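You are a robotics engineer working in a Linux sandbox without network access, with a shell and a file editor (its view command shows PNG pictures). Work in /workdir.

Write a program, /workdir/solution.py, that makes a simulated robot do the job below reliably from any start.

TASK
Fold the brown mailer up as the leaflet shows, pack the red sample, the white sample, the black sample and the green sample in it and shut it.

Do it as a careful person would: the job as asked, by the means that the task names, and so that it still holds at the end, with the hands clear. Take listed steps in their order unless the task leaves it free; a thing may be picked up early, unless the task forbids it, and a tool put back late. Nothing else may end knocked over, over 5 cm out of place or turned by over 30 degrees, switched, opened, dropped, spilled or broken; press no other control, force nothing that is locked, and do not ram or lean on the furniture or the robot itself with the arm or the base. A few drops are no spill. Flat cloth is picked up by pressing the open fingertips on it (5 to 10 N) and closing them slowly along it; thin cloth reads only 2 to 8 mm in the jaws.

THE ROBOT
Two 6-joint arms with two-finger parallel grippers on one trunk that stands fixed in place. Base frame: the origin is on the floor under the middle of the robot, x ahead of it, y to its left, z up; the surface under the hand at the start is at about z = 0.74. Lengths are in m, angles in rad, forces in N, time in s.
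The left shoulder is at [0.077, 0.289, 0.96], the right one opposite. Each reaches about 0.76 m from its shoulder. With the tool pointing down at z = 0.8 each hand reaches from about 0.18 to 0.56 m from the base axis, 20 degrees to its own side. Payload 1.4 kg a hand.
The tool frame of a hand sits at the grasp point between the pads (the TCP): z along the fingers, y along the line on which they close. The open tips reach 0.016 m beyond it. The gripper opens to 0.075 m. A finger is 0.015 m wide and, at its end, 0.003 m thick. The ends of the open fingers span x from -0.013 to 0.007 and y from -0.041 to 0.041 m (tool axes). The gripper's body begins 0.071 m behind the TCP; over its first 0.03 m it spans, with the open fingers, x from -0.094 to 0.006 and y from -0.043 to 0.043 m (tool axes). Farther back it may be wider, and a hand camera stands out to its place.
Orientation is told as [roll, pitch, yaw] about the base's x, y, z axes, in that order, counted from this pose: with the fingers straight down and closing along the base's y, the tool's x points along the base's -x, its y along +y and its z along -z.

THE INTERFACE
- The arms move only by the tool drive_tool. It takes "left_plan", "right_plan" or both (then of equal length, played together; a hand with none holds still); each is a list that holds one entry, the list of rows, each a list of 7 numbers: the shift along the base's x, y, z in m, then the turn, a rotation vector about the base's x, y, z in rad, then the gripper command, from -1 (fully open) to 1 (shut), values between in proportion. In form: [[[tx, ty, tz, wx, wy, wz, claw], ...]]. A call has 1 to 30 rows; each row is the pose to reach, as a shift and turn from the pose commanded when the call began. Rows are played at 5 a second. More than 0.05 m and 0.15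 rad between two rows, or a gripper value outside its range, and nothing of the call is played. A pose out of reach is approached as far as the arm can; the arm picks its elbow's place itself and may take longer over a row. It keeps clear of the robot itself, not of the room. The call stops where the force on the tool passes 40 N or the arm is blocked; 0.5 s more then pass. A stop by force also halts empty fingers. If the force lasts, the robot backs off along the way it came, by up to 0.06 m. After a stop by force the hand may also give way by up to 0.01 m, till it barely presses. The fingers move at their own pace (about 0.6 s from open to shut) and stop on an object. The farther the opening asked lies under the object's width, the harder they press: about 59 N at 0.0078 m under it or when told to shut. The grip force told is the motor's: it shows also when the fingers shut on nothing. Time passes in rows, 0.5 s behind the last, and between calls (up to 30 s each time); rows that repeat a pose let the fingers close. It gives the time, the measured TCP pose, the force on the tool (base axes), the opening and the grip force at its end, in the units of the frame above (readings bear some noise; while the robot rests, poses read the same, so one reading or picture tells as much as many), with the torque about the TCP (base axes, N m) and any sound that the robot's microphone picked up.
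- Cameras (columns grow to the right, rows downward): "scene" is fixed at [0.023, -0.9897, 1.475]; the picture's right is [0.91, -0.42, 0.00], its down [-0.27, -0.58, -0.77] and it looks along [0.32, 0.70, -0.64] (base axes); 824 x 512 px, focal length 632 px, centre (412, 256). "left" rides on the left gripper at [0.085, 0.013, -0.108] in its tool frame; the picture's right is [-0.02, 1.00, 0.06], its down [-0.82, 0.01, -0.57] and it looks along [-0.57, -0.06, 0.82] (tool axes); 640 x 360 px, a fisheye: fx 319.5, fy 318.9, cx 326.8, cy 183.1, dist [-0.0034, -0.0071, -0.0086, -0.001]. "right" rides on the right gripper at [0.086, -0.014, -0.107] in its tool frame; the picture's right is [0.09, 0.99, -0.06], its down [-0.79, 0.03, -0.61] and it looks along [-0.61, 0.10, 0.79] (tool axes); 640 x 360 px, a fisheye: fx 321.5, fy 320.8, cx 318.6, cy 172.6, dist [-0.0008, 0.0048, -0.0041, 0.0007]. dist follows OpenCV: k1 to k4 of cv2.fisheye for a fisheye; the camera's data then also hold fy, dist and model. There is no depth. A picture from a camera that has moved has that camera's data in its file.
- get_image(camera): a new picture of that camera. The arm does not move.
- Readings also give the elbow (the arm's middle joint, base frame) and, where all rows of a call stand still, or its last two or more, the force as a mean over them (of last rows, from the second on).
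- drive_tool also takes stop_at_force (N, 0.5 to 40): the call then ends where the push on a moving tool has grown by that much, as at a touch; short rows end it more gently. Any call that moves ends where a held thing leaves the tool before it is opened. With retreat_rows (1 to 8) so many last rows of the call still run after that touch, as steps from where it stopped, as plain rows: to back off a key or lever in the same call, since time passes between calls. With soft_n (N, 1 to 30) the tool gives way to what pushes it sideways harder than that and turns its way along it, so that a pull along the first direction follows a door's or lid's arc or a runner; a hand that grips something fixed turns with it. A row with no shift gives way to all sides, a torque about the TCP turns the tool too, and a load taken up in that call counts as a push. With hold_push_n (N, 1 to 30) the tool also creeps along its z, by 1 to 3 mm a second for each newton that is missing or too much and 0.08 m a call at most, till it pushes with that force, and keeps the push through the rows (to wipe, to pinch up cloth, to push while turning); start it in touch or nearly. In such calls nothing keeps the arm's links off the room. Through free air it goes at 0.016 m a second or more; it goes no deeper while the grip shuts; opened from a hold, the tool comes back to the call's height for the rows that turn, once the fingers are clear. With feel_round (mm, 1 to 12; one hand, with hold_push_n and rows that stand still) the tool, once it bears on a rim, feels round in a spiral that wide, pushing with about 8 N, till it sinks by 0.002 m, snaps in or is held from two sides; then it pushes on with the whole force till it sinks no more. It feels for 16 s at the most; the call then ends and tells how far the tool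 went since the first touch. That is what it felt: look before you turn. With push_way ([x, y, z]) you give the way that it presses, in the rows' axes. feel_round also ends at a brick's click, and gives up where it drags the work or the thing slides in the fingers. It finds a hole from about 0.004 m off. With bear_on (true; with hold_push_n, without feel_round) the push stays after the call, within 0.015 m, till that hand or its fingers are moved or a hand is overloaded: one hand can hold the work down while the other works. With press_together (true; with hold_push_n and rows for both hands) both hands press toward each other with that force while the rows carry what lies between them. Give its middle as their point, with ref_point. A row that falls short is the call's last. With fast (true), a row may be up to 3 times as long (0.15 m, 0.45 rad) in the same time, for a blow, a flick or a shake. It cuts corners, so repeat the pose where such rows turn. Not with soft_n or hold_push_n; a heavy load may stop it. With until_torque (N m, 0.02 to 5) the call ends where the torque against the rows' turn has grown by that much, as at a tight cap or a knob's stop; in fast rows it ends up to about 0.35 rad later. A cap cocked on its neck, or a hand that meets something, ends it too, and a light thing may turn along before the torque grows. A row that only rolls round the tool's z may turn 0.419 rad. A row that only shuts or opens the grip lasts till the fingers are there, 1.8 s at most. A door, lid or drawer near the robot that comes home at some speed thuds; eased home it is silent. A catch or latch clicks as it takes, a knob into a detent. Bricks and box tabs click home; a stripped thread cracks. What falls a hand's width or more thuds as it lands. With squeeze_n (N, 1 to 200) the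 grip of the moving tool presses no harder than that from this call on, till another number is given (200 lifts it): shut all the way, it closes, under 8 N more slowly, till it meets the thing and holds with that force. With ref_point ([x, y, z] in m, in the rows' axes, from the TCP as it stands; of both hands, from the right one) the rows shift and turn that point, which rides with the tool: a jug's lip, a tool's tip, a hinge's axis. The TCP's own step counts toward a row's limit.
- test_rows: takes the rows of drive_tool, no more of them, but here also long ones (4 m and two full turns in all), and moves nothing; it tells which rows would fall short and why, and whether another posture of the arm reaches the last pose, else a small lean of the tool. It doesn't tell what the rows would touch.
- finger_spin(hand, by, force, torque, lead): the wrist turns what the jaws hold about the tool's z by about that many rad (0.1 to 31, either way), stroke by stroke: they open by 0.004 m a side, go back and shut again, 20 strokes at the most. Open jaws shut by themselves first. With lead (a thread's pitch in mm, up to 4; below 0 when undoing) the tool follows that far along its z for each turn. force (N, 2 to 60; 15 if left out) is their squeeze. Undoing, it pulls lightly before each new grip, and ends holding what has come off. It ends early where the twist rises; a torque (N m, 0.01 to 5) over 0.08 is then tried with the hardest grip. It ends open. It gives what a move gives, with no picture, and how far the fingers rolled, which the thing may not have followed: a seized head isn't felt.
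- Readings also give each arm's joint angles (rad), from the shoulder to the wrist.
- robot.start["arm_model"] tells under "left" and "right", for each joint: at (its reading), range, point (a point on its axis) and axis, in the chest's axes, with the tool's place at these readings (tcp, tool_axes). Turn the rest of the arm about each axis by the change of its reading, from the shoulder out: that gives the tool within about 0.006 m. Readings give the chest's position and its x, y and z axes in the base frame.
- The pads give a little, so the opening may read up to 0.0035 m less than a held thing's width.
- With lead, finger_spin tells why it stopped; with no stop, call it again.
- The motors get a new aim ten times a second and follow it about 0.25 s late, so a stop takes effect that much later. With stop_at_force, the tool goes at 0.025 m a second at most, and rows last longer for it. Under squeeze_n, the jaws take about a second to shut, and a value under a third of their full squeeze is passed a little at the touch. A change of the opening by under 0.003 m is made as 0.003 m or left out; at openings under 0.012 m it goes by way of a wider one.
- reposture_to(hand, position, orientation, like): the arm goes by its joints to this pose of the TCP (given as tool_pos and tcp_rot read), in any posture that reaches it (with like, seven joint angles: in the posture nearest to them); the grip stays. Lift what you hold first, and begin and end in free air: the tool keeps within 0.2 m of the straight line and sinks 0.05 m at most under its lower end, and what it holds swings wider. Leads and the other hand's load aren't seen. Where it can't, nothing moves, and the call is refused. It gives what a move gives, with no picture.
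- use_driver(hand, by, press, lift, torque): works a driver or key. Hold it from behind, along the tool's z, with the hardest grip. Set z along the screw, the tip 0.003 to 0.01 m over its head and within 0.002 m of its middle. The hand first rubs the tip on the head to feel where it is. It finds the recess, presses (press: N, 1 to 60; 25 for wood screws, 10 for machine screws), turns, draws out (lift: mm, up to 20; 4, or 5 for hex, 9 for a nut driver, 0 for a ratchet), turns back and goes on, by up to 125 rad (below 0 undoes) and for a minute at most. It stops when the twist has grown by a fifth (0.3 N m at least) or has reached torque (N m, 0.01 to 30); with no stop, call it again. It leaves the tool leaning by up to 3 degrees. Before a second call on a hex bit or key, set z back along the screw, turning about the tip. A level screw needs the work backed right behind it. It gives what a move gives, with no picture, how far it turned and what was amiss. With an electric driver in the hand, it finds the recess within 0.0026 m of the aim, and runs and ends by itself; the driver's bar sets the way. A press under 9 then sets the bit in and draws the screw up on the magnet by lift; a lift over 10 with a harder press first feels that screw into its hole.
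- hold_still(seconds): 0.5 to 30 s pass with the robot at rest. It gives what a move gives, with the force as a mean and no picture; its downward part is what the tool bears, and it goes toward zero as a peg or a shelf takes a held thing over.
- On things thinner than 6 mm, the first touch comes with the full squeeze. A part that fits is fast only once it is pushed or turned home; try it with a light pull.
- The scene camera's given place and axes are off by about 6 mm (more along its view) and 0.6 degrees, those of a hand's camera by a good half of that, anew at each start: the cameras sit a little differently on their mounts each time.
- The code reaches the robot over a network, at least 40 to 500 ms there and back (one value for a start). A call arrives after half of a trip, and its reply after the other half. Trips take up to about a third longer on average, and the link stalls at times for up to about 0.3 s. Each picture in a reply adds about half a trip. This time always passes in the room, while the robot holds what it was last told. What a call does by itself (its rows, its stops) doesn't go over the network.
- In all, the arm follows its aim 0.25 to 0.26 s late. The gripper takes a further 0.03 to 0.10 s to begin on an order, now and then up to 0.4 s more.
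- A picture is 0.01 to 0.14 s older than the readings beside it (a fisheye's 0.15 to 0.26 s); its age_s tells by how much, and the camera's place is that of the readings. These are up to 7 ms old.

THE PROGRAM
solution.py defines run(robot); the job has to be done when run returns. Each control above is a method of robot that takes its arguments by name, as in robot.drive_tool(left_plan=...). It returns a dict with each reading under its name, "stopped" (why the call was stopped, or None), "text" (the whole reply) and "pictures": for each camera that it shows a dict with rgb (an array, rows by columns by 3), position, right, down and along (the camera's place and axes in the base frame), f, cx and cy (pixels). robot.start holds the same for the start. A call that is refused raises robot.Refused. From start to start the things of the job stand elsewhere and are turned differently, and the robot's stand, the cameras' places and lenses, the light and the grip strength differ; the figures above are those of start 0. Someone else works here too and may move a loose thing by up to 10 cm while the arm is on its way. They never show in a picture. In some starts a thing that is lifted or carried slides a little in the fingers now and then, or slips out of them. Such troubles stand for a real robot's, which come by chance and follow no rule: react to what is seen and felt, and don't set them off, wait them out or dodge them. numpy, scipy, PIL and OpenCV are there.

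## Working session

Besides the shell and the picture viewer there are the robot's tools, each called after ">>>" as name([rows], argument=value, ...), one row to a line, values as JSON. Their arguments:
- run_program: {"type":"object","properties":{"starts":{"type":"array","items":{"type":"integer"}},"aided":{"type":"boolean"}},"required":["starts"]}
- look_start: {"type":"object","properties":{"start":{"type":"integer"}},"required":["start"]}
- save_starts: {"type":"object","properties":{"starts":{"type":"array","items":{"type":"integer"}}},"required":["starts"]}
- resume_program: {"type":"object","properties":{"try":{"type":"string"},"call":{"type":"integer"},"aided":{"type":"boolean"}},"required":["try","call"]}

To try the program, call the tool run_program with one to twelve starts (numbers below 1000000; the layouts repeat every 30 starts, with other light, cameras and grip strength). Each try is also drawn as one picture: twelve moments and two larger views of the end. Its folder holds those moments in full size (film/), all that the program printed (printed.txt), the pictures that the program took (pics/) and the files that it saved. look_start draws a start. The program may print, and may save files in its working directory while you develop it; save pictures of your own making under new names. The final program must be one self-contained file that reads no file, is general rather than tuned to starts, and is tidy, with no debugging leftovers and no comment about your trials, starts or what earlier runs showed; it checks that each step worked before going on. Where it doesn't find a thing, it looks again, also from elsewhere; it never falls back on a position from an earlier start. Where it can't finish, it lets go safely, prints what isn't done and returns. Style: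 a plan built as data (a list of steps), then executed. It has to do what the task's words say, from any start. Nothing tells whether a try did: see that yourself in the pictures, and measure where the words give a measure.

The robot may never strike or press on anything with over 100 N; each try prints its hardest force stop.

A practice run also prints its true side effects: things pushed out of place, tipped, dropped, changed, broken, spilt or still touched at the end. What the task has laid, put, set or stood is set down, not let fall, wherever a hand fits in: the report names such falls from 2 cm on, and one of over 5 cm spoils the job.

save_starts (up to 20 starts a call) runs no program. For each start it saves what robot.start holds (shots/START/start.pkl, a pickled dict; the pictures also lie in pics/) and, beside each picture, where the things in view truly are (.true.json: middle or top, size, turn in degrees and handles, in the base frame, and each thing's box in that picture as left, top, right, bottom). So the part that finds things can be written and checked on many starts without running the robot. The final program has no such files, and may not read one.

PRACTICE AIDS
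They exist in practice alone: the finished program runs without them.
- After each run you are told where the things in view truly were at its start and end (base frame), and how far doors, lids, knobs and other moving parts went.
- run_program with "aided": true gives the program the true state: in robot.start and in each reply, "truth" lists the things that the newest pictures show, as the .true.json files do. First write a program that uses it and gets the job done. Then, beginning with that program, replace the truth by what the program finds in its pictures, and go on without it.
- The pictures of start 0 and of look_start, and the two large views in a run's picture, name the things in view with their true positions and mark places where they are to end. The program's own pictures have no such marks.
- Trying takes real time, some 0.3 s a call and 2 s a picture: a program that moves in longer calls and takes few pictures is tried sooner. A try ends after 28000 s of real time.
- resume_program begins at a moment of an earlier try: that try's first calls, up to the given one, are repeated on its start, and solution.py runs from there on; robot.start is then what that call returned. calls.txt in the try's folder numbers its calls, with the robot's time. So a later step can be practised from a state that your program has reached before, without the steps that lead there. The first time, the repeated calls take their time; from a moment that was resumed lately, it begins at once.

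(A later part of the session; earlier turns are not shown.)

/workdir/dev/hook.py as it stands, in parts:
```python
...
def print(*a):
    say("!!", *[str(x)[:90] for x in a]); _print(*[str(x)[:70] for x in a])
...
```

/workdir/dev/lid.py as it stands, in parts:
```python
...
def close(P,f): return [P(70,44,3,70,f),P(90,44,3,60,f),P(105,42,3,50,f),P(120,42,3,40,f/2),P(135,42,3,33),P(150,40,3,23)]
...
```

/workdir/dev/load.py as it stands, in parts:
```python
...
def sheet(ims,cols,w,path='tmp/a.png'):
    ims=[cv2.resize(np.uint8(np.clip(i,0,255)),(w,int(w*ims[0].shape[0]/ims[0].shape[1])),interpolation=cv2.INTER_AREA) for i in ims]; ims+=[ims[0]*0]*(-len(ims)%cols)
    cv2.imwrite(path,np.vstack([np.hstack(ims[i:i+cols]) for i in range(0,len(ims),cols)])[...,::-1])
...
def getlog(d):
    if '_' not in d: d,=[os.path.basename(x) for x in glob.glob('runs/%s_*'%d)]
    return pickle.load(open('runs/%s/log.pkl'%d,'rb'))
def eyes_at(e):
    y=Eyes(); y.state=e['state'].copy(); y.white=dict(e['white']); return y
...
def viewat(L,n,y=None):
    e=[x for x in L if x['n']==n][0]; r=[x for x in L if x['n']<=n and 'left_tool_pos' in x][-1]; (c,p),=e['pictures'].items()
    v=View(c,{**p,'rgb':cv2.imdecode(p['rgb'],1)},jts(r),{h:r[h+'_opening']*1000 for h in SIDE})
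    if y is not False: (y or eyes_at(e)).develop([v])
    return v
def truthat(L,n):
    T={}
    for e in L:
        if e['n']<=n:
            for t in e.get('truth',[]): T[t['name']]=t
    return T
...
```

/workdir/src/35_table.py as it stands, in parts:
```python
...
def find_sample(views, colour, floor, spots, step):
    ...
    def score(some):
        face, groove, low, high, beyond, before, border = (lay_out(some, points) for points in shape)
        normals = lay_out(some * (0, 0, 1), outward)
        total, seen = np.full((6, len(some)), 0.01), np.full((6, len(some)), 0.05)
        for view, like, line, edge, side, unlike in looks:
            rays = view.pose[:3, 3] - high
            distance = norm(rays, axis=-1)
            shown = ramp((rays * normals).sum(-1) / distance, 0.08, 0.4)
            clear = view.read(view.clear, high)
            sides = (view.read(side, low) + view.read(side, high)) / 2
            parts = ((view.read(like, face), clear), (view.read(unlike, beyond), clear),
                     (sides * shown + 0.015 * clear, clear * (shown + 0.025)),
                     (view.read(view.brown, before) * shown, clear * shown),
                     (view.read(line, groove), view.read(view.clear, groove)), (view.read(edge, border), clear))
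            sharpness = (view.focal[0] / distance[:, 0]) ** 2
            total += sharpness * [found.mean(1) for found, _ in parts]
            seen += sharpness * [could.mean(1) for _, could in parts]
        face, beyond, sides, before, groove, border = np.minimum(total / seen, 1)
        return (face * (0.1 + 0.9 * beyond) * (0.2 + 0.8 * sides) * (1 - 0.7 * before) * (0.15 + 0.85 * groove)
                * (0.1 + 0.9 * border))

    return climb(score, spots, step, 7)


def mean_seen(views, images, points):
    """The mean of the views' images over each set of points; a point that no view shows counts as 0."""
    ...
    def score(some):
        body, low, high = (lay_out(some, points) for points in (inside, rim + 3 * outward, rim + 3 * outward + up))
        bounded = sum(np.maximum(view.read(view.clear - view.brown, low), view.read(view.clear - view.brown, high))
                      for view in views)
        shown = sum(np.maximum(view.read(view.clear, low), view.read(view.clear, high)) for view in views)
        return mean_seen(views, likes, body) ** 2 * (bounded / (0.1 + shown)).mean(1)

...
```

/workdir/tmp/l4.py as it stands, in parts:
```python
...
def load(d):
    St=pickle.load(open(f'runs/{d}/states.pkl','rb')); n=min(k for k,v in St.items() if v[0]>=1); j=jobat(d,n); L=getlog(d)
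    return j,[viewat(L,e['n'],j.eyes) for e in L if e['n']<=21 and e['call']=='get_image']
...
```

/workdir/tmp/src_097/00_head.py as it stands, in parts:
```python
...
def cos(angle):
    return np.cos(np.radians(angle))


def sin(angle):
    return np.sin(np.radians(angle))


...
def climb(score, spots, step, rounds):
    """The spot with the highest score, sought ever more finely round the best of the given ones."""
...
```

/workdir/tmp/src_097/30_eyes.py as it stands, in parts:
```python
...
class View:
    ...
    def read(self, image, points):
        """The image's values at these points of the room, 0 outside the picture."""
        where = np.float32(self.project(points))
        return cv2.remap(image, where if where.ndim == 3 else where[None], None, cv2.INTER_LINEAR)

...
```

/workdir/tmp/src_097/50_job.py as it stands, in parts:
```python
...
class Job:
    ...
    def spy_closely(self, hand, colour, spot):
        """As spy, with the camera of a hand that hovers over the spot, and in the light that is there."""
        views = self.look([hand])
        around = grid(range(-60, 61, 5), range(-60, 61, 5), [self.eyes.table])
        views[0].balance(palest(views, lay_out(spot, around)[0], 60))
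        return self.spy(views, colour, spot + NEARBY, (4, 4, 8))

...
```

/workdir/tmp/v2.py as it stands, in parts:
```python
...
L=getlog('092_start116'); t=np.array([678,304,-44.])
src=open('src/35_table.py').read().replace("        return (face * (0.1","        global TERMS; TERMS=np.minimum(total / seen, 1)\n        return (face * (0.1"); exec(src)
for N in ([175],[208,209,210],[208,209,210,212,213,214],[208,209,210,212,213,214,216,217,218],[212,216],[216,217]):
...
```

View /workdir/tmp/a.png

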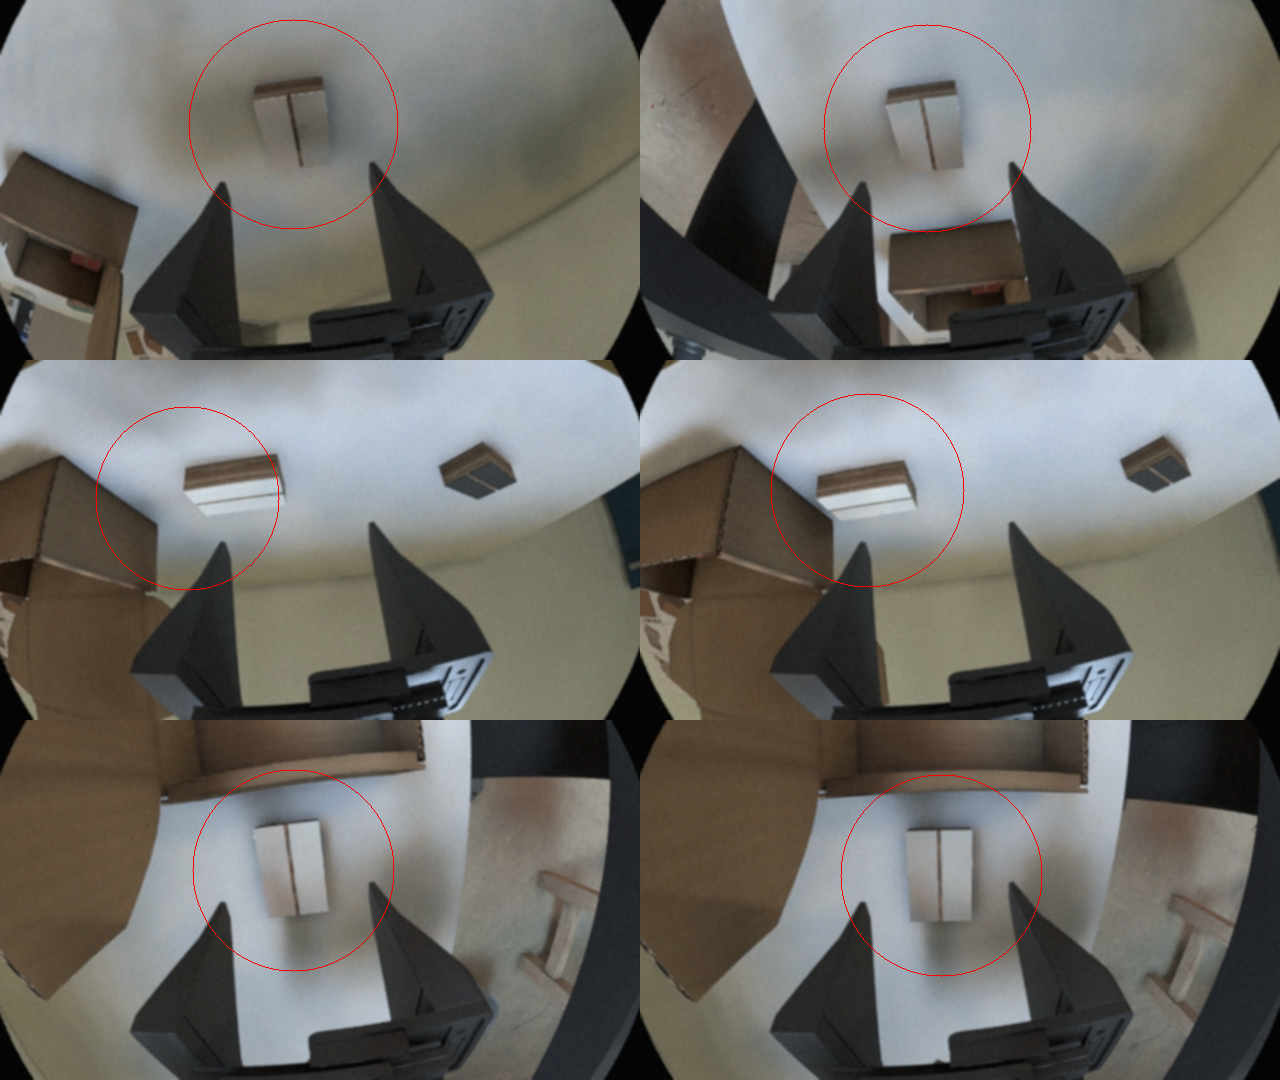

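```bash
cd /workdir && cat tmp/s2.py; echo ------; cat tmp/s3.py; echo ------; cat tmp/s4.py; echo -----; sed -n 1,110p src/30_eyes.py
```

```text
import sys; A_=sys.argv[1:]
import os; os.environ['OMP_NUM_THREADS']='1'
exec(open('/workdir/dev/load.py').read())
cv2.setNumThreads(1)
C=[c for c in pickle.load(open('tmp/close.pkl','rb')) if (c[2] in A_ or 'all' in A_) and c[4]<20]
def one(i):
    d,n,col,t,tl,L=C[i]; j=Job.__new__(Job); j.eyes=y=eyes_at(L[1]); v=viewat(L,n,y); j.look=lambda *a:[v]; j.samples={}; j.upturned={}; j.table=None; j.folds=L[1]['folds']
    M=[]; f0=globals().get('_f0') or find_sample; globals()['_f0']=f0
    globals()['find_sample']=lambda *a:(M.append(f0(*a)),M[-1])[1]
    j.spy_closely(v.camera,col,t+np.random.RandomState(i).uniform(-7,7,3)); s,m=M[-1]; e=s-t; e[2]=wrap(e[2],180)
    im=v.rgb.copy()
    for sp,cl in ((t,(0,255,0)),(s,(255,0,0))):
        for u in v.project(lay_out(sp,grid((-31,31),(-21,21),[y.table+18]))[0]): cv2.circle(im,tuple(np.int32(u).tolist()),2,cl,-1)
    c=np.int32(np.clip(v.project(np.r_[t[:2],y.table+9]),(110,90),(530,270))); im=im[c[1]-90:c[1]+90,c[0]-110:c[0]+110].copy(); cv2.putText(im,'%d'%i,(3,14),0,.5,(0,0,255),1)
    return e,m,im
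from multiprocessing import Pool
R=Pool().map(one,range(len(C))); E=np.array([r[0] for r in R]); M=np.array([r[1] for r in R]); D=norm(E[:,:2],axis=1)
print(len(C),'err pct',np.percentile(D,[50,80,90,95,99]),'yaw',np.percentile(abs(E[:,2]),[50,90,99]),'match',np.percentile(M*100,[0,2,10,50]))
B=[i for i in np.argsort(-D) if D[i]>7 or abs(E[i,2])>6 or M[i]<.3]
print(len(B),'; '.join('%d %s:%d %.0f/%.0f m%.2f'%(i,C[i][0].replace('_start','_'),C[i][1],D[i],E[i,2],M[i]) for i in B[:24]))
if B: sheet([R[i][2] for i in B[:20]],5,240)
------
import sys; A_=sys.argv[1:]
import os; os.environ['OMP_NUM_THREADS']='1'
exec(open('/workdir/dev/load.py').read())
cv2.setNumThreads(1)
D={}
for d in sorted(glob.glob('runs/0[6-9]*')+glob.glob('runs/1*')):
    if os.path.exists(d+'/out.txt') and 'find the mailer and the' in open(d+'/out.txt').read(): D[d.split('start')[1]]=d[5:]
only=[a for a in A_ if a.isdigit()]; cols=[a for a in A_ if a in COLOURS] or COLOURS
def one(d):
    L=getlog(d); N=[e['n'] for e in L if e['call']=='get_image'][:13]; e=[x for x in L if x['n']>N[-1]][0]; y=eyes_at(e); y.white={}; V=[viewat(L,n,False) for n in N]; y.develop(V); y.fit(V,{},spans=(5,3)); T=truthat(L,N[-1]); o=[]
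    for c in cols:
        t=T[c+' sample']; t=np.r_[np.multiply(t['centre'][:2],1e3),t['yaw']]; s,m=find_sample(V,c,y.table,ANYWHERE,(6,6,18))
        s2,m2=find_sample(V,c,y.table,ANYWHERE[norm(ANYWHERE[:,:2]-t[:2],axis=1)>70],(6,6,18)) if 'neg' in A_ else (0,0)
        if 'true' in A_: s3,m3=find_sample(V,c,y.table,t[None],(3,3,5)); print(d,c,'found %.2f'%m,s,'true %.2f'%m3,s3-t,np.int32(list(y.white.values())).tolist())
        o.append((c,norm(s[:2]-t[:2]),abs(wrap(s[2]-t[2],180)),m,m2))
    return o
from multiprocessing import Pool
K=[v for k,v in D.items() if not only or k in only]; R=Pool().map(one,K)
for i,c in enumerate(cols):
    X=np.array([r[i][1:] for r in R]); print(c,len(X),'err',np.percentile(X[:,0],[50,90]),'match',np.percentile(X[:,2]*100,[0,5,20,50]),'false',np.percentile(X[:,3]*100,[50,90,100]),'|',' '.join('%s:%.0f/%.0f/m%.2f'%(k.split('start')[1],*x[:3]) for k,x in zip(K,X) if x[0]>8 or x[1]>8 or x[2]<.3))
------
"all wide searches (take_stock) in logs: replay with the present finder"
import sys; A_=sys.argv[1:]
import os; os.environ['OMP_NUM_THREADS']='1'
exec(open('/workdir/dev/load.py').read())
cv2.setNumThreads(1)
def one(d):
    L=getlog(d); out=[]; S=sorted(pickle.load(open('runs/%s/states.pkl'%d,'rb'))); done=0; V=[]; last=-9
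    for i,e in enumerate(L):
        if e['call']=='get_image' and L[i-1].get('where')=='visit' and 'left' in e['pictures'] and i+2<len(L) and L[i+2]['call']=='get_image' and e['folds']['left outer']>80 and e['folds']['lid']<10:
            p=np.multiply(L[i-1]['left_tool_pos'],1e3); k=int(np.argmin([norm(p-g.pose[:3,3]) for g in SEARCH])); 
            if norm(p-SEARCH[k].pose[:3,3])>30: continue
            if k==0: V=[]; done+=1
            elif i-last>6: continue
            last=i
            if done>2: break
            j=jobat(d,max(s for s in S if s<=e['n'])); j.eyes=eyes_at(e); j.folds=e['folds']; V+=[viewat(L,e['n']+m) for m in range(3)]; T=truthat(L,e['n']+2)
            for c in COLOURS:
                t=T[c+' sample']; t=np.r_[np.multiply(t['centre'][:2],1e3),t['yaw']]
                M=[]; f0=globals().get('_f0') or find_sample; globals()['_f0']=f0; globals()['find_sample']=lambda *a:(M.append(f0(*a)),M[-1])[1]
                if c in j.packed and k: continue
                ok=j.spy(V,c); s,m=M[-1]
                if ok: s=j.samples[c]
                out.append((d,e['n'],k,c,c in j.packed,ok,ok and j.upturned[c],m,norm(s[:2]-t[:2]),abs(wrap(s[2]-t[2],180))))
    return out
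from multiprocessing import Pool
D=[d[5:] for a in A_ for d in sorted(glob.glob('runs/%s*'%a)) if os.path.exists(d+'/out.txt') and '!! pack' in open(d+'/out.txt').read()]
R=sum(Pool().map(one,D,1),[]); pickle.dump(R,open('tmp/s4.pkl','wb'))
for c in COLOURS:
    X=[r for r in R if r[3]==c and not r[4]]
    if X: print(c,len(X),'match',np.percentile([r[7]*100 for r in X],[0,10,50]),'|','; '.join('%s:%d k%d %s%s m%.2f %.0f/%.0f'%(r[0].replace('start',''),r[1],r[2],'' if r[5] else 'NO',' UP' if r[6] else '',*r[7:]) for r in X if not r[5] or r[8]>10 or r[9]>10 or r[6]))
    X=[r for r in R if r[3]==c and r[4]]
    if X: print('  packed',len(X),np.percentile([r[7]*100 for r in X],[50,90,100]),sum(r[5] for r in X))
-----
# ---------------------------------------------------------------- pictures

GLARE = 252


class View:
    """One picture. Its camera's true pose, and with it the robot's outline, are filled in by Eyes."""

    def __init__(self, camera, picture, joints, gaps):
        self.camera, self.joints, self.gaps = camera, joints, gaps
        self.rgb = cv2.GaussianBlur(np.float32(picture["rgb"]), (0, 0), 0.8) + 4
        self.focal = np.array([picture["f"], picture.get("fy") or picture["f"]])
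        self.centre = np.array([picture["cx"], picture["cy"]])
        self.fisheye = picture["dist"] if picture.get("model") == "fisheye" else None
        self.pose = shift(*np.multiply(picture["position"], 1000))
        left, _, right = np.linalg.svd(np.transpose([picture["right"], picture["down"], picture["along"]]))
        self.pose[:3, :3] = left @ right
        self.mount = inv(links(camera, joints[camera])[-1]) @ self.pose if camera in SIDE else self.pose
        self.slack = np.zeros(6)
        self.clear = self.tint = self.brown = self.card = None

    def pixels(self, local):
        """Where points, given in the camera's own frame, fall in the picture."""
        if self.fisheye is None:
            return self.centre + self.focal * local[..., :2] / np.maximum(local[..., 2:], 1)
        radius = np.hypot(local[..., :1], local[..., 1:2]) + 1e-9
        angle = np.minimum(np.arctan2(radius, local[..., 2:]), 1.4)
        bent = angle * np.polyval([*self.fisheye[::-1], 1], angle ** 2)
        return self.centre + self.focal * local[..., :2] * (bent / radius)

    def project(self, points):
        return self.pixels(carry(inv(self.pose), points))

    def read(self, image, points):
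        """The image's values at these points of the room, 0 outside the picture."""
        where = np.float32(self.project(points))
        return cv2.remap(image, where if where.ndim == 3 else where[None], None, cv2.INTER_LINEAR)

    def hide(self, balls):
        """Mark what the robot covers, and the dark corners of a fisheye."""
        clear = np.ones(self.rgb.shape[:2], np.uint8)
        if self.fisheye is not None:
            clear = cv2.circle(0 * clear, np.int32(self.centre).tolist(), int(0.96 * self.focal[0]), 1, -1)
            carriages = self.centre + self.focal * [(-0.6, 0.3), (0.6, 1)]
            cv2.rectangle(clear, *np.int32(carriages).tolist(), 0, -1)
        ring = np.arange(0, 360, 30)[:, None]
        for middle, radius in zip(carry(inv(self.pose), balls[:, :3]), balls[:, 3]):
            if middle[2] > 0 and norm(middle) > 1.05 * radius:
                axes = np.linalg.svd(middle[None])[2] * radius / np.sqrt(1 - radius ** 2 / (middle @ middle))
                cv2.fillPoly(clear, [np.int32(self.pixels(middle + cos(ring) * axes[1] + sin(ring) * axes[2]))], 0)
        self.clear = np.float32(clear)

    def balance(self, white):
        """Express the colours against the table's: brightness, warmth and greenness, all as logarithms."""
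        red, green, blue = np.moveaxis(np.log(self.rgb / np.float32(white)), -1, 0)
        self.tint = np.dstack([green, red - blue, green - (red + blue) / 2])
        self.brown = ramp(red - blue, 0.09, 0.25) * self.clear
        self.card = 2 * self.brown - self.clear

    def without(self, mask):
        """This view with a part of it blanked out."""
        view, rest = copy(self), 1 - cv2.dilate(mask, np.ones((5, 5)))
        view.clear, view.brown = self.clear * rest, self.brown * rest
        return view

    def silhouette(self, mailer, folds, names=PANELS):
        mask = np.zeros(self.rgb.shape[:2], np.uint8)
        for name, pose in panel_poses(folds).items():
            for face in (-CARD / 2, CARD / 2) if name in names else ():
                outline = self.project(carry(mailer @ pose @ shift(z=face), EDGES[name][0]))
                cv2.fillPoly(mask, [np.int32(np.clip(outline, -3000, 3000) * 8)], 1, shift=3)
        return np.float32(mask)

    def outline(self, mailer, folds, names):
        """The points of these panels that bound the mailer in the picture, and the outward way at each."""
        points, ways = [], []
        for name, pose in panel_poses(folds).items():
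            if name in names:
                edge, way, corner = EDGES[name]
                points.append([carry(pose @ shift(z=face), edge[corner > 3]) for face in (-CARD / 2, CARD / 2)])
                ways.append(way[corner > 3] @ pose[:3, :3].T)
        points, ways = np.tile(np.concatenate(points, 1), (1, 2, 1)), np.vstack(ways)
        spots = self.project(carry(mailer, points))
        along = self.project(carry(mailer, points[0] + np.r_[ways, -ways])) - spots[0]
        outward = along[:, ::-1] * (1, -1) / (norm(along, axis=1, keepdims=True) + 1e-9)
        outer = ((spots * outward).sum(-1).argmax(0), np.arange(len(outward)))
        points, spots = points[outer], spots[outer]
        covered = profile(self.silhouette(mailer, folds), spots, outward, [-4, -2, 2, 3.5, 5]) > 0.5
        keep = (covered == (True, True, False, False, False)).all(1)
        return points[keep], spots[keep], outward[keep]

    def card_edges(self, spots, outward, span):
        """How far outward of each spot the card ends, in pixels, and whether it ends within the span."""
        steps = np.arange(-span - 5, span + 5.1, 0.5)
        blue, warmth, clear = (profile(image, spots, outward, steps)
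                               for image in (self.rgb[..., 2], self.tint[..., 1], self.clear))
        inner, outer = np.s_[:, 2:-18], np.s_[:, 18:-2]
        slope = blue[:, 11:-9] - blue[:, 9:-11]
        likely = (warmth[inner] - warmth[outer] > 0.15) & (blue[outer] > 1.2 * blue[inner])
        strength = slope * likely * (clear[inner] * clear[outer] > 0.9)
        rows, peak = np.arange(len(spots)), 1 + strength[:, 1:-1].argmax(1)
        before, at, after = (slope[rows, peak + step] for step in (-1, 0, 1))
        fine = np.clip(0.25 * (before - after) / np.minimum(before - 2 * at + after, -1e-6), -0.5, 0.5)
        return steps[10 + peak] + fine, (strength[rows, peak] > 2.5) & (at >= np.maximum(before, after))


def profile(image, spots, ways, steps):
    """The image's values along a line through each spot."""
    where = spots[:, None] + ways[:, None] * np.asarray(steps)[:, None]
    return ndimage.map_coordinates(image, [where[..., 1], where[..., 0]], order=1)
```

```bash
cd /workdir && sed -n 110,150p src/30_eyes.py; ls tmp/*.py | tr '\n' ' '; grep -l close.pkl tmp/*.py; cat > tmp/s5.py <<'E'
import sys; A_=sys.argv[1:]
exec(open('/workdir/dev/load.py').read())
src=open('src/35_table.py').read().replace("        return (face * (0.1","        if len(some)==1: print('  face %.2f beyond %.2f sides %.2f before %.2f groove %.2f border %.2f'%(face[0],beyond[0],sides[0],before[0],groove[0],border[0]))\n        return (face * (0.1").replace("    return climb(score, spots, step, 7)\n\n\ndef mean_seen","    r=climb(score, spots, step, 7); score(r[0][None]); print('  ',r); IM.extend([views[0].rgb]+[np.dstack([255*looks[0][k]]*3) for k in (1,2)]+[np.dstack([255*views[0].brown]*3)]); return r\n\n\ndef mean_seen")
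exec(src); IM=[]; col=A_[0]
for a in A_[1:]:
    r,ns=a.split(':'); L=getlog(r)
    for n in map(int,ns.split(',')):
        e=[x for x in L if x['n']==n][0]; j=Job.__new__(Job); j.eyes=y=eyes_at(e); v=viewat(L,n,y); j.look=lambda *a:[v]; j.samples={}; j.upturned={}; j.table=None; j.folds=e['folds']
        t=truthat(L,n)[col+' sample']; t=np.r_[np.multiply(t['centre'][:2],1e3),t['yaw']]; print(n,t); j.spy_closely(v.camera,col,t)
sheet(IM,4,360)
E
python tmp/s5.py white 100_start153:185,192,230,247,264
```

```text
    return ndimage.map_coordinates(image, [where[..., 1], where[..., 0]], order=1)


def palest(views, points, percent):
    """The colour of the bare table, taken from the palest of these points of it."""
    seen = np.vstack([view.read(view.rgb, points)[view.read(view.clear, points) > 0.99] for view in views])
    white = np.median(seen[seen[:, 2] >= np.percentile(seen[:, 2], 100 - percent)], 0)
    shaded = seen[(seen.max(1) < GLARE) & (seen[:, 2] > 0.7 * white[2])]
    if white.max() > GLARE and len(shaded) > 20:
        return np.median(shaded / shaded[:, 2:], 0) * white[2]
    return white


def slopes(function, values, which):
    """The derivatives of a function by some of its values."""
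    steps, base = 0.01 * np.eye(len(values)), function(values)
    result = np.zeros((len(base), len(values)))
    for index in which:
        result[:, index] = (function(values + steps[index]) - base) / 0.01
    return result


def fingertip(brightness, guess):
    """The pixel at which the dark finger near this guess ends."""
    corner = np.int32(guess) - (25, 22)
    patch = brightness[corner[1]:corner[1] + 50, corner[0]:corner[0] + 50]
    patch = cv2.resize(patch, None, fx=4, fy=4, interpolation=cv2.INTER_CUBIC)
    level = (np.percentile(patch[-30:], 15) + np.percentile(patch[:40], 30)) / 2
    for _ in range(2):
        blobs = ndimage.label(patch < level)[0]
        rows, columns = np.nonzero(blobs == 1 + np.bincount(blobs[-1], minlength=2)[1:].argmax())
        end = rows < rows.min() + 12
        column, row = columns[end].mean(), rows[end].mean() - 6.5
        level = ndimage.map_coordinates(patch, [[row - 15, row + 23], [column] * 2], order=1, mode="nearest").mean()
    return corner + (np.array([column, row]) + 0.5) / 4 - 0.5


class Eyes:
    """Keeps the mailer's place and the errors of the arms and cameras fitted to the pictures.

    The flat blank serves as the gauge. Each arm has 24 errors: the offsets and the gains of its
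tmp/c1.py tmp/c2.py tmp/c3.py tmp/c4.py tmp/c5.py tmp/c6.py tmp/c7.py tmp/cal.py tmp/cal2.py tmp/cal3.py tmp/cal4.py tmp/cl.py tmp/e1.py tmp/e2.py tmp/e3.py tmp/fine.py tmp/fine2.py tmp/fr.py tmp/g1.py tmp/g2.py tmp/geo.py tmp/grip.py tmp/kp.py tmp/l1.py tmp/l2.py tmp/l3.py tmp/l4.py tmp/l5.py tmp/p.py tmp/p1.py tmp/p2.py tmp/p3.py tmp/rect.py tmp/s1.py tmp/s2.py tmp/s3.py tmp/s4.py tmp/s5.py tmp/sc.py tmp/sc2.py tmp/t1.py tmp/t2.py tmp/t3.py tmp/t4.py tmp/t5.py tmp/t6.py tmp/t7.py tmp/t8.py tmp/tips.py tmp/tips2.py tmp/tips3.py tmp/top.py tmp/v1.py tmp/v2.py tmp/v3.py tmp/w1.py tmp/w2.py tmp/w3.py tmp/w4.py tmp/w5.py tmp/w6.py tmp/w7.py tmp/w8.py tmp/w9.py tmp/x1.py tmp/x2.py tmp/x3.py tmp/x_ear.py tmp/s1.py
tmp/s2.py
185 [499. 277. -39.]
  face 0.97 beyond 0.75 sides 0.87 before 0.02 groove 0.81 border 0.65
   (array([499.8, 277.9, -39. ]), np.float64(0.3806272828682199))
192 [380. 239. -89.]
  face 0.66 beyond 0.59 sides 0.82 before 0.02 groove 0.81 border 0.82
   (array([380.5, 239.1, -88.6]), np.float64(0.24886592781699035))
230 [393. 157. -89.]
  face 0.92 beyond 0.82 sides 0.86 before 0.02 groove 0.80 border 0.91
   (array([391.6, 161.5, -90.2]), np.float64(0.5159586349279605))
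247 [393. 157. -89.]
  face 0.88 beyond 0.75 sides 0.42 before 0.20 groove 0.87 border 0.90
   (array([393.8, 154.9, -89.3]), np.float64(0.25368688476660606))
264 [393. 157. -89.]
  face 0.85 beyond 0.81 sides 0.32 before 0.11 groove 0.92 border 0.89
   (array([394.1, 155.6, -89.6]), np.float64(0.2494286982156586))
```

View /workdir/tmp/a.png

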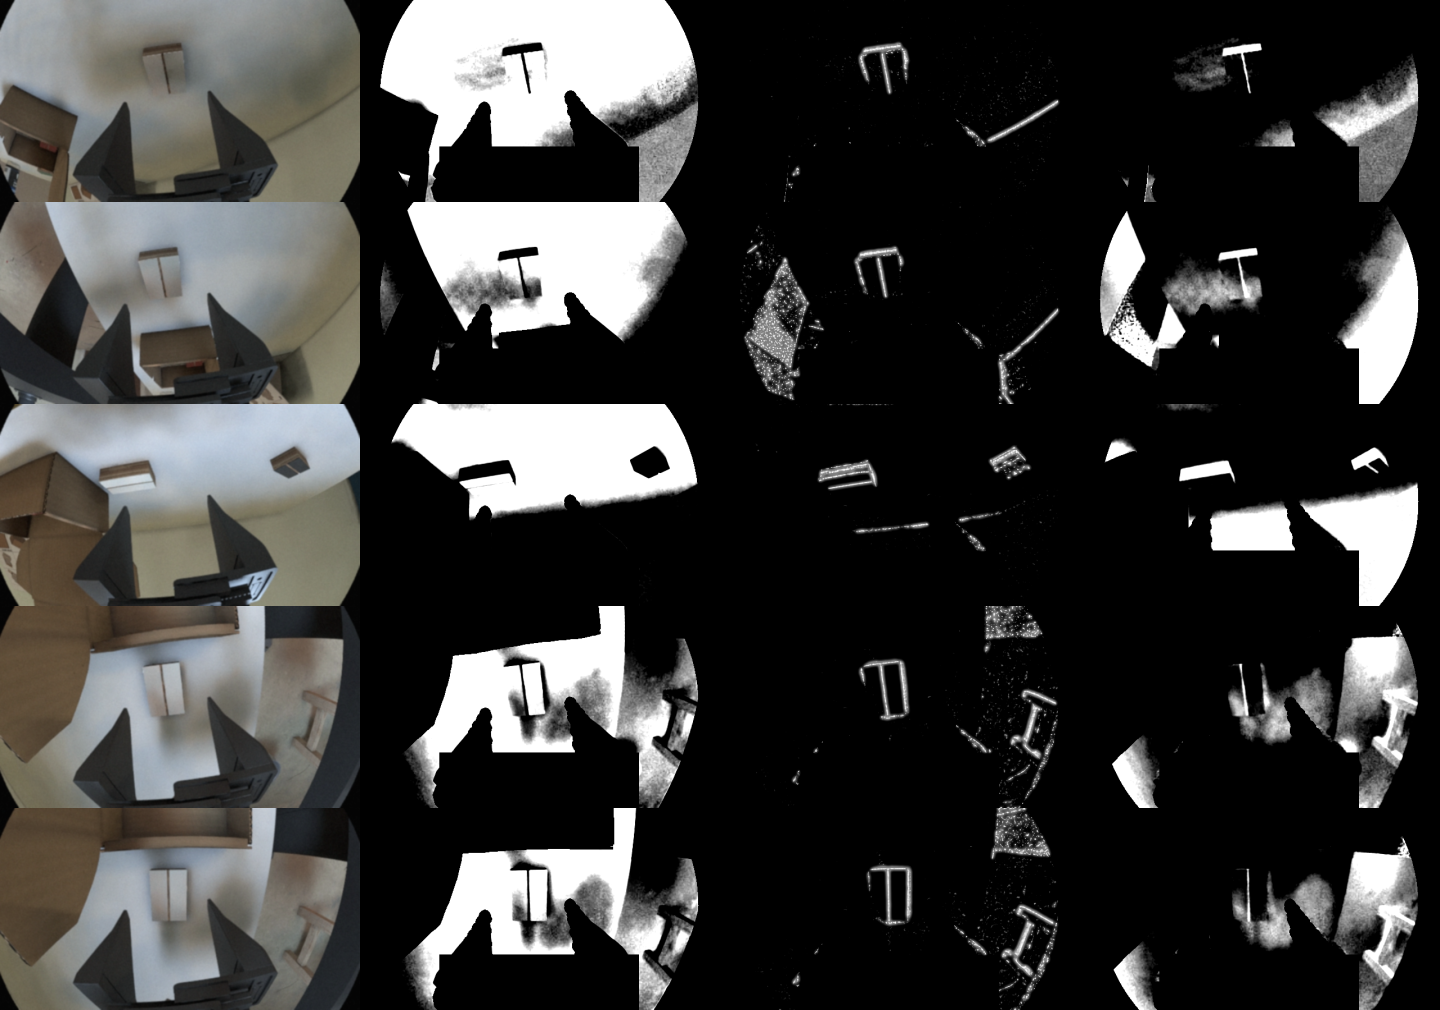

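```bash
cd /workdir && cat tmp/s1.py; nproc; cat > tmp/s6.py <<'E'
import sys; A_=sys.argv[1:]
import os; os.environ['OMP_NUM_THREADS']='1'
exec(open('/workdir/dev/load.py').read())
cv2.setNumThreads(1)
C=[c for c in pickle.load(open('tmp/close.pkl','rb')) if (c[2] in A_ or 'all' in A_) and c[4]<20]
def one(i):
    d,n,col,t,tl,L=C[i]; j=Job.__new__(Job); j.eyes=y=eyes_at(L[1]); v=viewat(L,n,y); j.look=lambda *a:[v]; j.samples={}; j.upturned={}; j.table=None; j.folds=L[1]['folds']
    M=[]; f0=globals().get('_f0') or find_sample; globals()['_f0']=f0
    globals()['find_sample']=lambda *a:(M.append(f0(*a)),M[-1])[1]
    R=np.random.RandomState(i); o=[]
    for dist in (4,35,45,60,80):
        a=R.uniform(0,360); b=t+(dist*cos(a),dist*sin(a),R.uniform(-7,7))
        try: j.spy_closely(v.camera,col,b)
        except Exception as x: o.append((0,99,99)); continue
        s,m=M[-1]; o.append((m,norm((s-t)[:2]),abs(s-b).max()))
    return o
from multiprocessing import Pool
R=np.array(Pool().map(one,range(len(C))))
print(len(C),'true',np.percentile(R[:,0,0]*100,[0,1,2,5,10,50]))
for k in range(1,5):
    X=R[:,k]; bad=X[:,1]>10; acc=bad&(X[:,2]<=15)
    print(k,bad.sum(),np.percentile(X[bad,0]*100,[50,90,98,100]),'within 15:',acc.sum(),np.sort(X[acc,0]*100)[-5:])
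E
```

```text
exec(open('/workdir/dev/load.py').read())
out=[]
for d in sorted(glob.glob('runs/0[6-8]*')):
    try: L=getlog(d[5:])
    except Exception: continue
    for i,e in enumerate(L):
        if e['call']=='get_image' and L[i-1].get('where') in('take','put') and 'state' in e and L[i-1]['call']=='drive_tool':
            c,=e['pictures']
            if c=='scene': continue
            y=eyes_at(e); tip=carry(y.tool(c,jts(L[i-1])[c]),TIP); T=[t for t in e['truth'] if 'sample' in t['name']]
            if not T: continue
            t=min(T,key=lambda t:norm(np.multiply(t['centre'][:2],1e3)-tip[:2])); p=np.multiply(t['centre'],1e3)
            if norm(p[:2]-tip[:2])<60 and p[2]<y.table+14: out.append((d[5:],e['n'],t['name'].split()[0],np.r_[p[:2],t['yaw']],t.get('tilt',0),[L[i-1]|{'pictures':{}},e]))
pickle.dump(out,open('tmp/close.pkl','wb')); print(len(out),sum(o[2]=='white' for o in out),len({o[0].split('_')[1] for o in out}))
2
```

```bash
cd /workdir && sed -i "s#glob.glob('runs/0\[6-8\]\*')#glob.glob('runs/0[7-9]*')+glob.glob('runs/1*')#" tmp/s1.py && python tmp/s1.py && time python tmp/s6.py white
```

```text
1477 383 101
383 true [23.  31.8 35.2 37.6 39.7 53.2]
1 77 [18.4 23.2 29.1 35.9] within 15: 32 [21.9 21.9 23.1 23.4 27.7]
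2 297 [16.2 24.5 30.  46.1] within 15: 11 [18.  19.2 21.1 21.3 25.8]
3 383 [10.  18.6 24.2 45.8] within 15: 5 [ 1.8 10.8 11.5 11.9 12.7]
4 383 [ 5.3 12.1 18.8 30.9] within 15: 5 [1.9 2.  5.9 7.3 8.5]
real	0m41.402s
user	1m20.029s
sys	0m0.260s
```

```bash
cd /workdir && dev/tr 100_start151 143 185 w | cut -c1-230
```

```text
143 visit L 387,98,65 g0  |
144 visit L 310,186,171 g75  |
145 lock_firs L 376,76,0 g0 F-1,0,15  |
146 crease_wa R 309,-58,121 g30  |
147 lift_wall R 307,-39,31 g2  | rfe88
148 lift_wall R 328,-46,42 g2  | rfe72 F35
149 crease_wa R 319,-40,67 g30  | rfe86 F16
150 lift_wall R 323,-40,38 g2  |
151 lift_wall R 349,-47,38 g2  | rfe72 F58
152 crease_wa R 327,-39,70 g30  | rfe87 F29
153 lift_wall R 338,-39,41 g2  |
154 lift_wall R 364,-46,28 g2 F-1,-1,4  | rfe71 F78
155 lift_wall  |
156 crease_wa R 338,-39,67 g30  | rfe87 F44
157 lift_wall R 513,-24,29 g2  | rbe87
158 lift_wall R 475,-32,53 g2  | rbe76 B49
159 crease_wa R 486,-28,62 g30  | rbe87 B18
160 lift_wall R 496,-27,34 g2  |
161 lift_wall R 455,-34,43 g2  | rbe75 B70
162 crease_wa R 480,-31,70 g30  | rbe88 B30
163 lift_wall R 487,-29,40 g2 F-4,-2,0  |
164 lift_wall R 444,-35,41 g2  | rbe75 B84
165 crease_wa R 474,-30,72 g30  | rbe88 B38
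166 lift_wall R 481,-28,48 g2  |
167 lift_wall R 440,-37,44 g2 F-1,-1,5  | rbe75 B88
168 crease_wa R 473,-29,73 g30  | rbe88 B42
169 lift_wall R 479,-29,50 g2  |
170 lift_wall R 439,-37,45 g2 F-4,1,7  | rbe75 B87
171 stand_wal R 437,-37,43 g2 F-4,-3,16  |
172 stand_wal L 344,164,120 g66  |
173 stand_wal L 346,137,95 g66 R 438,-38,43 g2 F-3,-2,14  |
175 stand_wal L 399,147,56 g66 F-1,1,14  | lfe83
176 stand_wal L 361,137,102 g66  | M(390,65,739,4,0) lfe90
177 stand_wal L 345,136,98 g66  |
179 stand_wal L 398,147,57 g66 F-2,1,14  | lbe94 lfe82
180 stand_wal L 363,138,100 g66  | lfe90 lbe90
181 stand_wal L 345,136,97 g66  |
183 stand_wal L 397,147,57 g66 F-2,2,14  | lbe97 lfe80 lW-3
184 stand_wal L 363,139,101 g66  | lfe87 lbe90
185 let_go L 361,140,102 g75 R 439,-36,43 g32  | M(379,65,739,5,0) B43
```

```bash
cd /workdir && sed -n 150,295p src/30_eyes.py
```

```text
    The flat blank serves as the gauge. Each arm has 24 errors: the offsets and the gains of its
    joints, and a shift and turn each of its base and of its camera.
    """
    PART = {"left": np.arange(24), "right": np.arange(24, 48), "scene": np.arange(48, 54)}
    SPOT, HEIGHT = np.arange(54, 57), 57

    def __init__(self):
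        arm = np.diag([0.5] * 3 + [2.3] * 3 + [0.7] * 6 + [3] * 3 + [0.5, 0.5, 0.3] + [4] * 3 + [0.35] * 3)
        arm[12:14, 3:6] += 2.3 * np.array([(4.3, 0, 0), (0, 1.6, -0.75)])  # wrist offsets turn the tips more than move them
        spread = block_diag(arm, arm, np.diag([6, 6, 15, 0.6, 0.6, 0.6, 50, 50, 20, 10]))
        self.doubt = spread @ spread.T
        self.state = np.r_[np.zeros(57), 742]
        self.white = {}

    @property
    def spot(self):
        return self.state[self.SPOT]

    @property
    def table(self):
        return self.state[self.HEIGHT] - CARD / 2

    def mailer(self, state=None):
        x, y, yaw, z = (self.state if state is None else state)[-4:]
        return shift(x, y, z) @ turn(z=yaw)

    def tool(self, hand, joints, state=None):
        """Where the tool truly is when the joints read like this."""
        offsets, gains, base, _ = (self.state if state is None else state)[self.PART[hand]].reshape(4, 6)
        joints = joints + offsets + gains / 100 * (joints - JOINT_MIDDLE)
        return arm_base(hand) @ nudge(base) @ inv(arm_base(hand)) @ links(hand, joints)[-1]

    def joints(self, hand, pose):
        """How the joints read when the tool truly has this pose, and what they have to spare."""
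        offsets, gains, base, _ = self.state[self.PART[hand]].reshape(4, 6)
        joints, spare = joints_for(hand, arm_base(hand) @ inv(arm_base(hand) @ nudge(base)) @ pose)
        joints = joints - offsets - gains / 100 * (joints - JOINT_MIDDLE)
        return joints, min(spare, *(joints - JOINT_RANGE[0]), *(JOINT_RANGE[1] - joints))

    def before_trunk(self, hand, pose, gap):
        """How far the robot, by its readings, takes the arm to be from the room that it guards."""
        return before_trunk(arm_balls(hand, links(hand, self.joints(hand, pose)[0])[-1], gap))

    def camera(self, view, state):
        on_mount = view.mount @ nudge(state[self.PART[view.camera][-6:]])
        return self.tool(view.camera, view.joints[view.camera], state) @ on_mount if view.camera in SIDE else on_mount

    def develop(self, views):
        """Give the views their true poses, mask the robot and take the colour cast out."""
        for view in views:
            view.pose = self.camera(view, self.state) @ nudge(view.slack)
            balls = {hand: arm_balls(hand, self.tool(hand, view.joints[hand]), view.gaps[hand]) for hand in SIDE}
            view.hide(np.vstack([some[:-2] if hand == view.camera else some + (0, 0, 0, 8)
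                                 for hand, some in balls.items()]))
        top = grid(np.arange(320, 680, 8), np.arange(-500, 500, 8), [self.table])
        for camera in {view.camera for view in views} - set(self.white):
            self.white[camera] = palest([view for view in views if view.camera == camera], top, 25)
        for view in views:
            view.balance(self.white[view.camera])

    def fit_mounts(self, views):
        """Correct the place of each hand's camera by where it sees its own open fingertips."""
        for hand in SIDE:
            own = [view for view in views if view.camera == hand]
            view, mount = own[0], self.PART[hand][-6:]
            tips = [(7.5, side * (np.mean([each.gaps[hand] for each in own]) / 2 + 1.5), 15) for side in (1, -1)]

            def expected(state):
                return view.pixels(carry(inv(view.mount @ nudge(state[mount])), tips)).ravel()

            brightness = np.median([each.rgb.max(2) for each in own], 0)
            seen = np.ravel([fingertip(brightness, guess) for guess in expected(self.state).reshape(2, 2)])
            start = self.state.copy()
            for _ in range(3):
                slope = slopes(expected, self.state, mount)
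                gain = self.doubt @ slope.T @ inv(slope @ self.doubt @ slope.T + 0.6 ** 2 * np.eye(4))
                self.state = start + gain @ (seen - expected(self.state) + slope @ (self.state - start))
            self.doubt -= gain @ slope @ self.doubt

    def seek(self, views, folds, spots, step):
        """The spot, near one of these, where the mailer's shape best matches the brown in the views."""
        inside, outside = card_points(folds, 33), grid(np.arange(-180, 370, 26), np.arange(-286, 287, 26), [0])
        away = cKDTree(card_points(folds, 8)[:, :2]).query(outside[:, :2])[0]
        outside = outside[(away > 12) & (away < 45)]

        def score(some):
            on, off = (lay_out(some, points + (0, 0, self.table)) for points in (inside, outside))
            return sum(view.read(view.card, on).sum(1) - view.read(view.brown, off).sum(1) for view in views)

        return climb(score, spots, step, 4)

    def fit(self, views, folds, names=PANELS, spans=(16, 10, 6, 4, 3), learn=False):
        """Fit the mailer's outline to the views; with learn, fit the errors of the arms as well.

        Returns the share of the outline in view that was found where it should be.
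        """
        free = np.arange(len(self.state)) if learn else self.SPOT
        start, doubt = self.state.copy(), self.doubt.copy()
        doubt[self.SPOT, self.SPOT] += np.square([30, 30, 10])
        looseness = np.diag(1 / np.square([1.2, 1.2, 1.2, 0.25, 0.25, 0.25]))
        for span in spans:
            weight = inv(doubt)
            pull = weight @ (start - self.state)
            terms, hits, wanted = [], 0, 0
            for view in views:
                view.pose = self.camera(view, self.state) @ nudge(view.slack)
                points, spots, outward = view.outline(self.mailer(), folds, names)
                miss, found = view.card_edges(spots, outward, span)
                local = carry(inv(view.pose) @ self.mailer(), points)
                by_camera = slopes(lambda six: (view.pixels(carry(inv(nudge(six)), local)) * outward).sum(1),
                                   np.zeros(6), range(6))
                back = inv(self.camera(view, self.state)) @ self.mailer()
                by_state = slopes(lambda state: change(np.eye(4), back @ inv(self.mailer(state)) @ self.camera(view, state)),
                                  self.state, np.intersect1d(free, [*self.PART[view.camera], *self.SPOT, self.HEIGHT]))
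                trust = by_camera.T * found / ((span / 4) ** 2 + miss ** 2)
                stiff = trust @ by_camera
                push = trust @ miss + stiff @ view.slack
                give = inv(stiff + looseness * (1 if view.camera in SIDE else 400))
                weight += by_state.T @ (stiff - stiff @ give @ stiff) @ by_state
                pull += by_state.T @ (push - stiff @ give @ push)
                terms.append((give @ push, give @ stiff @ by_state))
                hits += np.sum(found & (abs(miss) < 1.5))
                wanted += np.sum(profile(view.clear, spots, outward, [-4, 4]).min(1) > 0.9)
            step = np.zeros(len(start))
            step[free] = solve(weight[np.ix_(free, free)], pull[free])
            self.state += step
            for view, (slack, relief) in zip(views, terms):
                view.slack = slack - relief @ step
        share = hits / max(wanted, 60)
        if learn and share > 0.6:
            self.doubt = inv(weight)
        elif learn:
            self.state = start
        self.develop(views)
        return share

    def likeliest(self, views, folds, changes):
        """The one of these changes to the folds that best matches the views, or else is the smallest."""
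        def match(angles):
            shapes = (view.silhouette(self.mailer(), {**folds, **angles}) for view in views)
            return (sum(np.vdot(shape, view.card) for shape, view in zip(shapes, views))
                    - 4 * sum(abs(angle - folds[name]) for name, angle in angles.items()))

        return max(changes, key=match)
```

```bash
cd /workdir && cat > tmp/v4.py <<'E'
import sys; A_=sys.argv[1:]
exec(open('/workdir/dev/load.py').read())
ims=[]
for a in A_:
    r,ns=a.split(':'); L=getlog(r)
    for n in map(int,ns.split(',')):
        v=viewat(L,n); ims+=[v.rgb,np.dstack([127*(v.card+1)]*3),np.dstack([128+200*v.tint[...,1]]*3)]
sheet(ims,3,500)
E
grep get_image runs/100_start151/calls.txt | awk '{printf $1" "}'; python tmp/v4.py 100_start151:174,118,119
```

```text
4 5 6 8 9 11 12 14 15 17 18 20 21 24 31 35 42 46 53 57 64 70 71 72 77 78 79 81 82 84 85 87 88 90 91 93 94 96 97 100 101 106 107 112 113 118 119 123 124 129 130 135 136 141 142 174 178 182 191 192 193 206 210 217 218 219 237 238 239 257 258 259 277 278 279 304 308 
```

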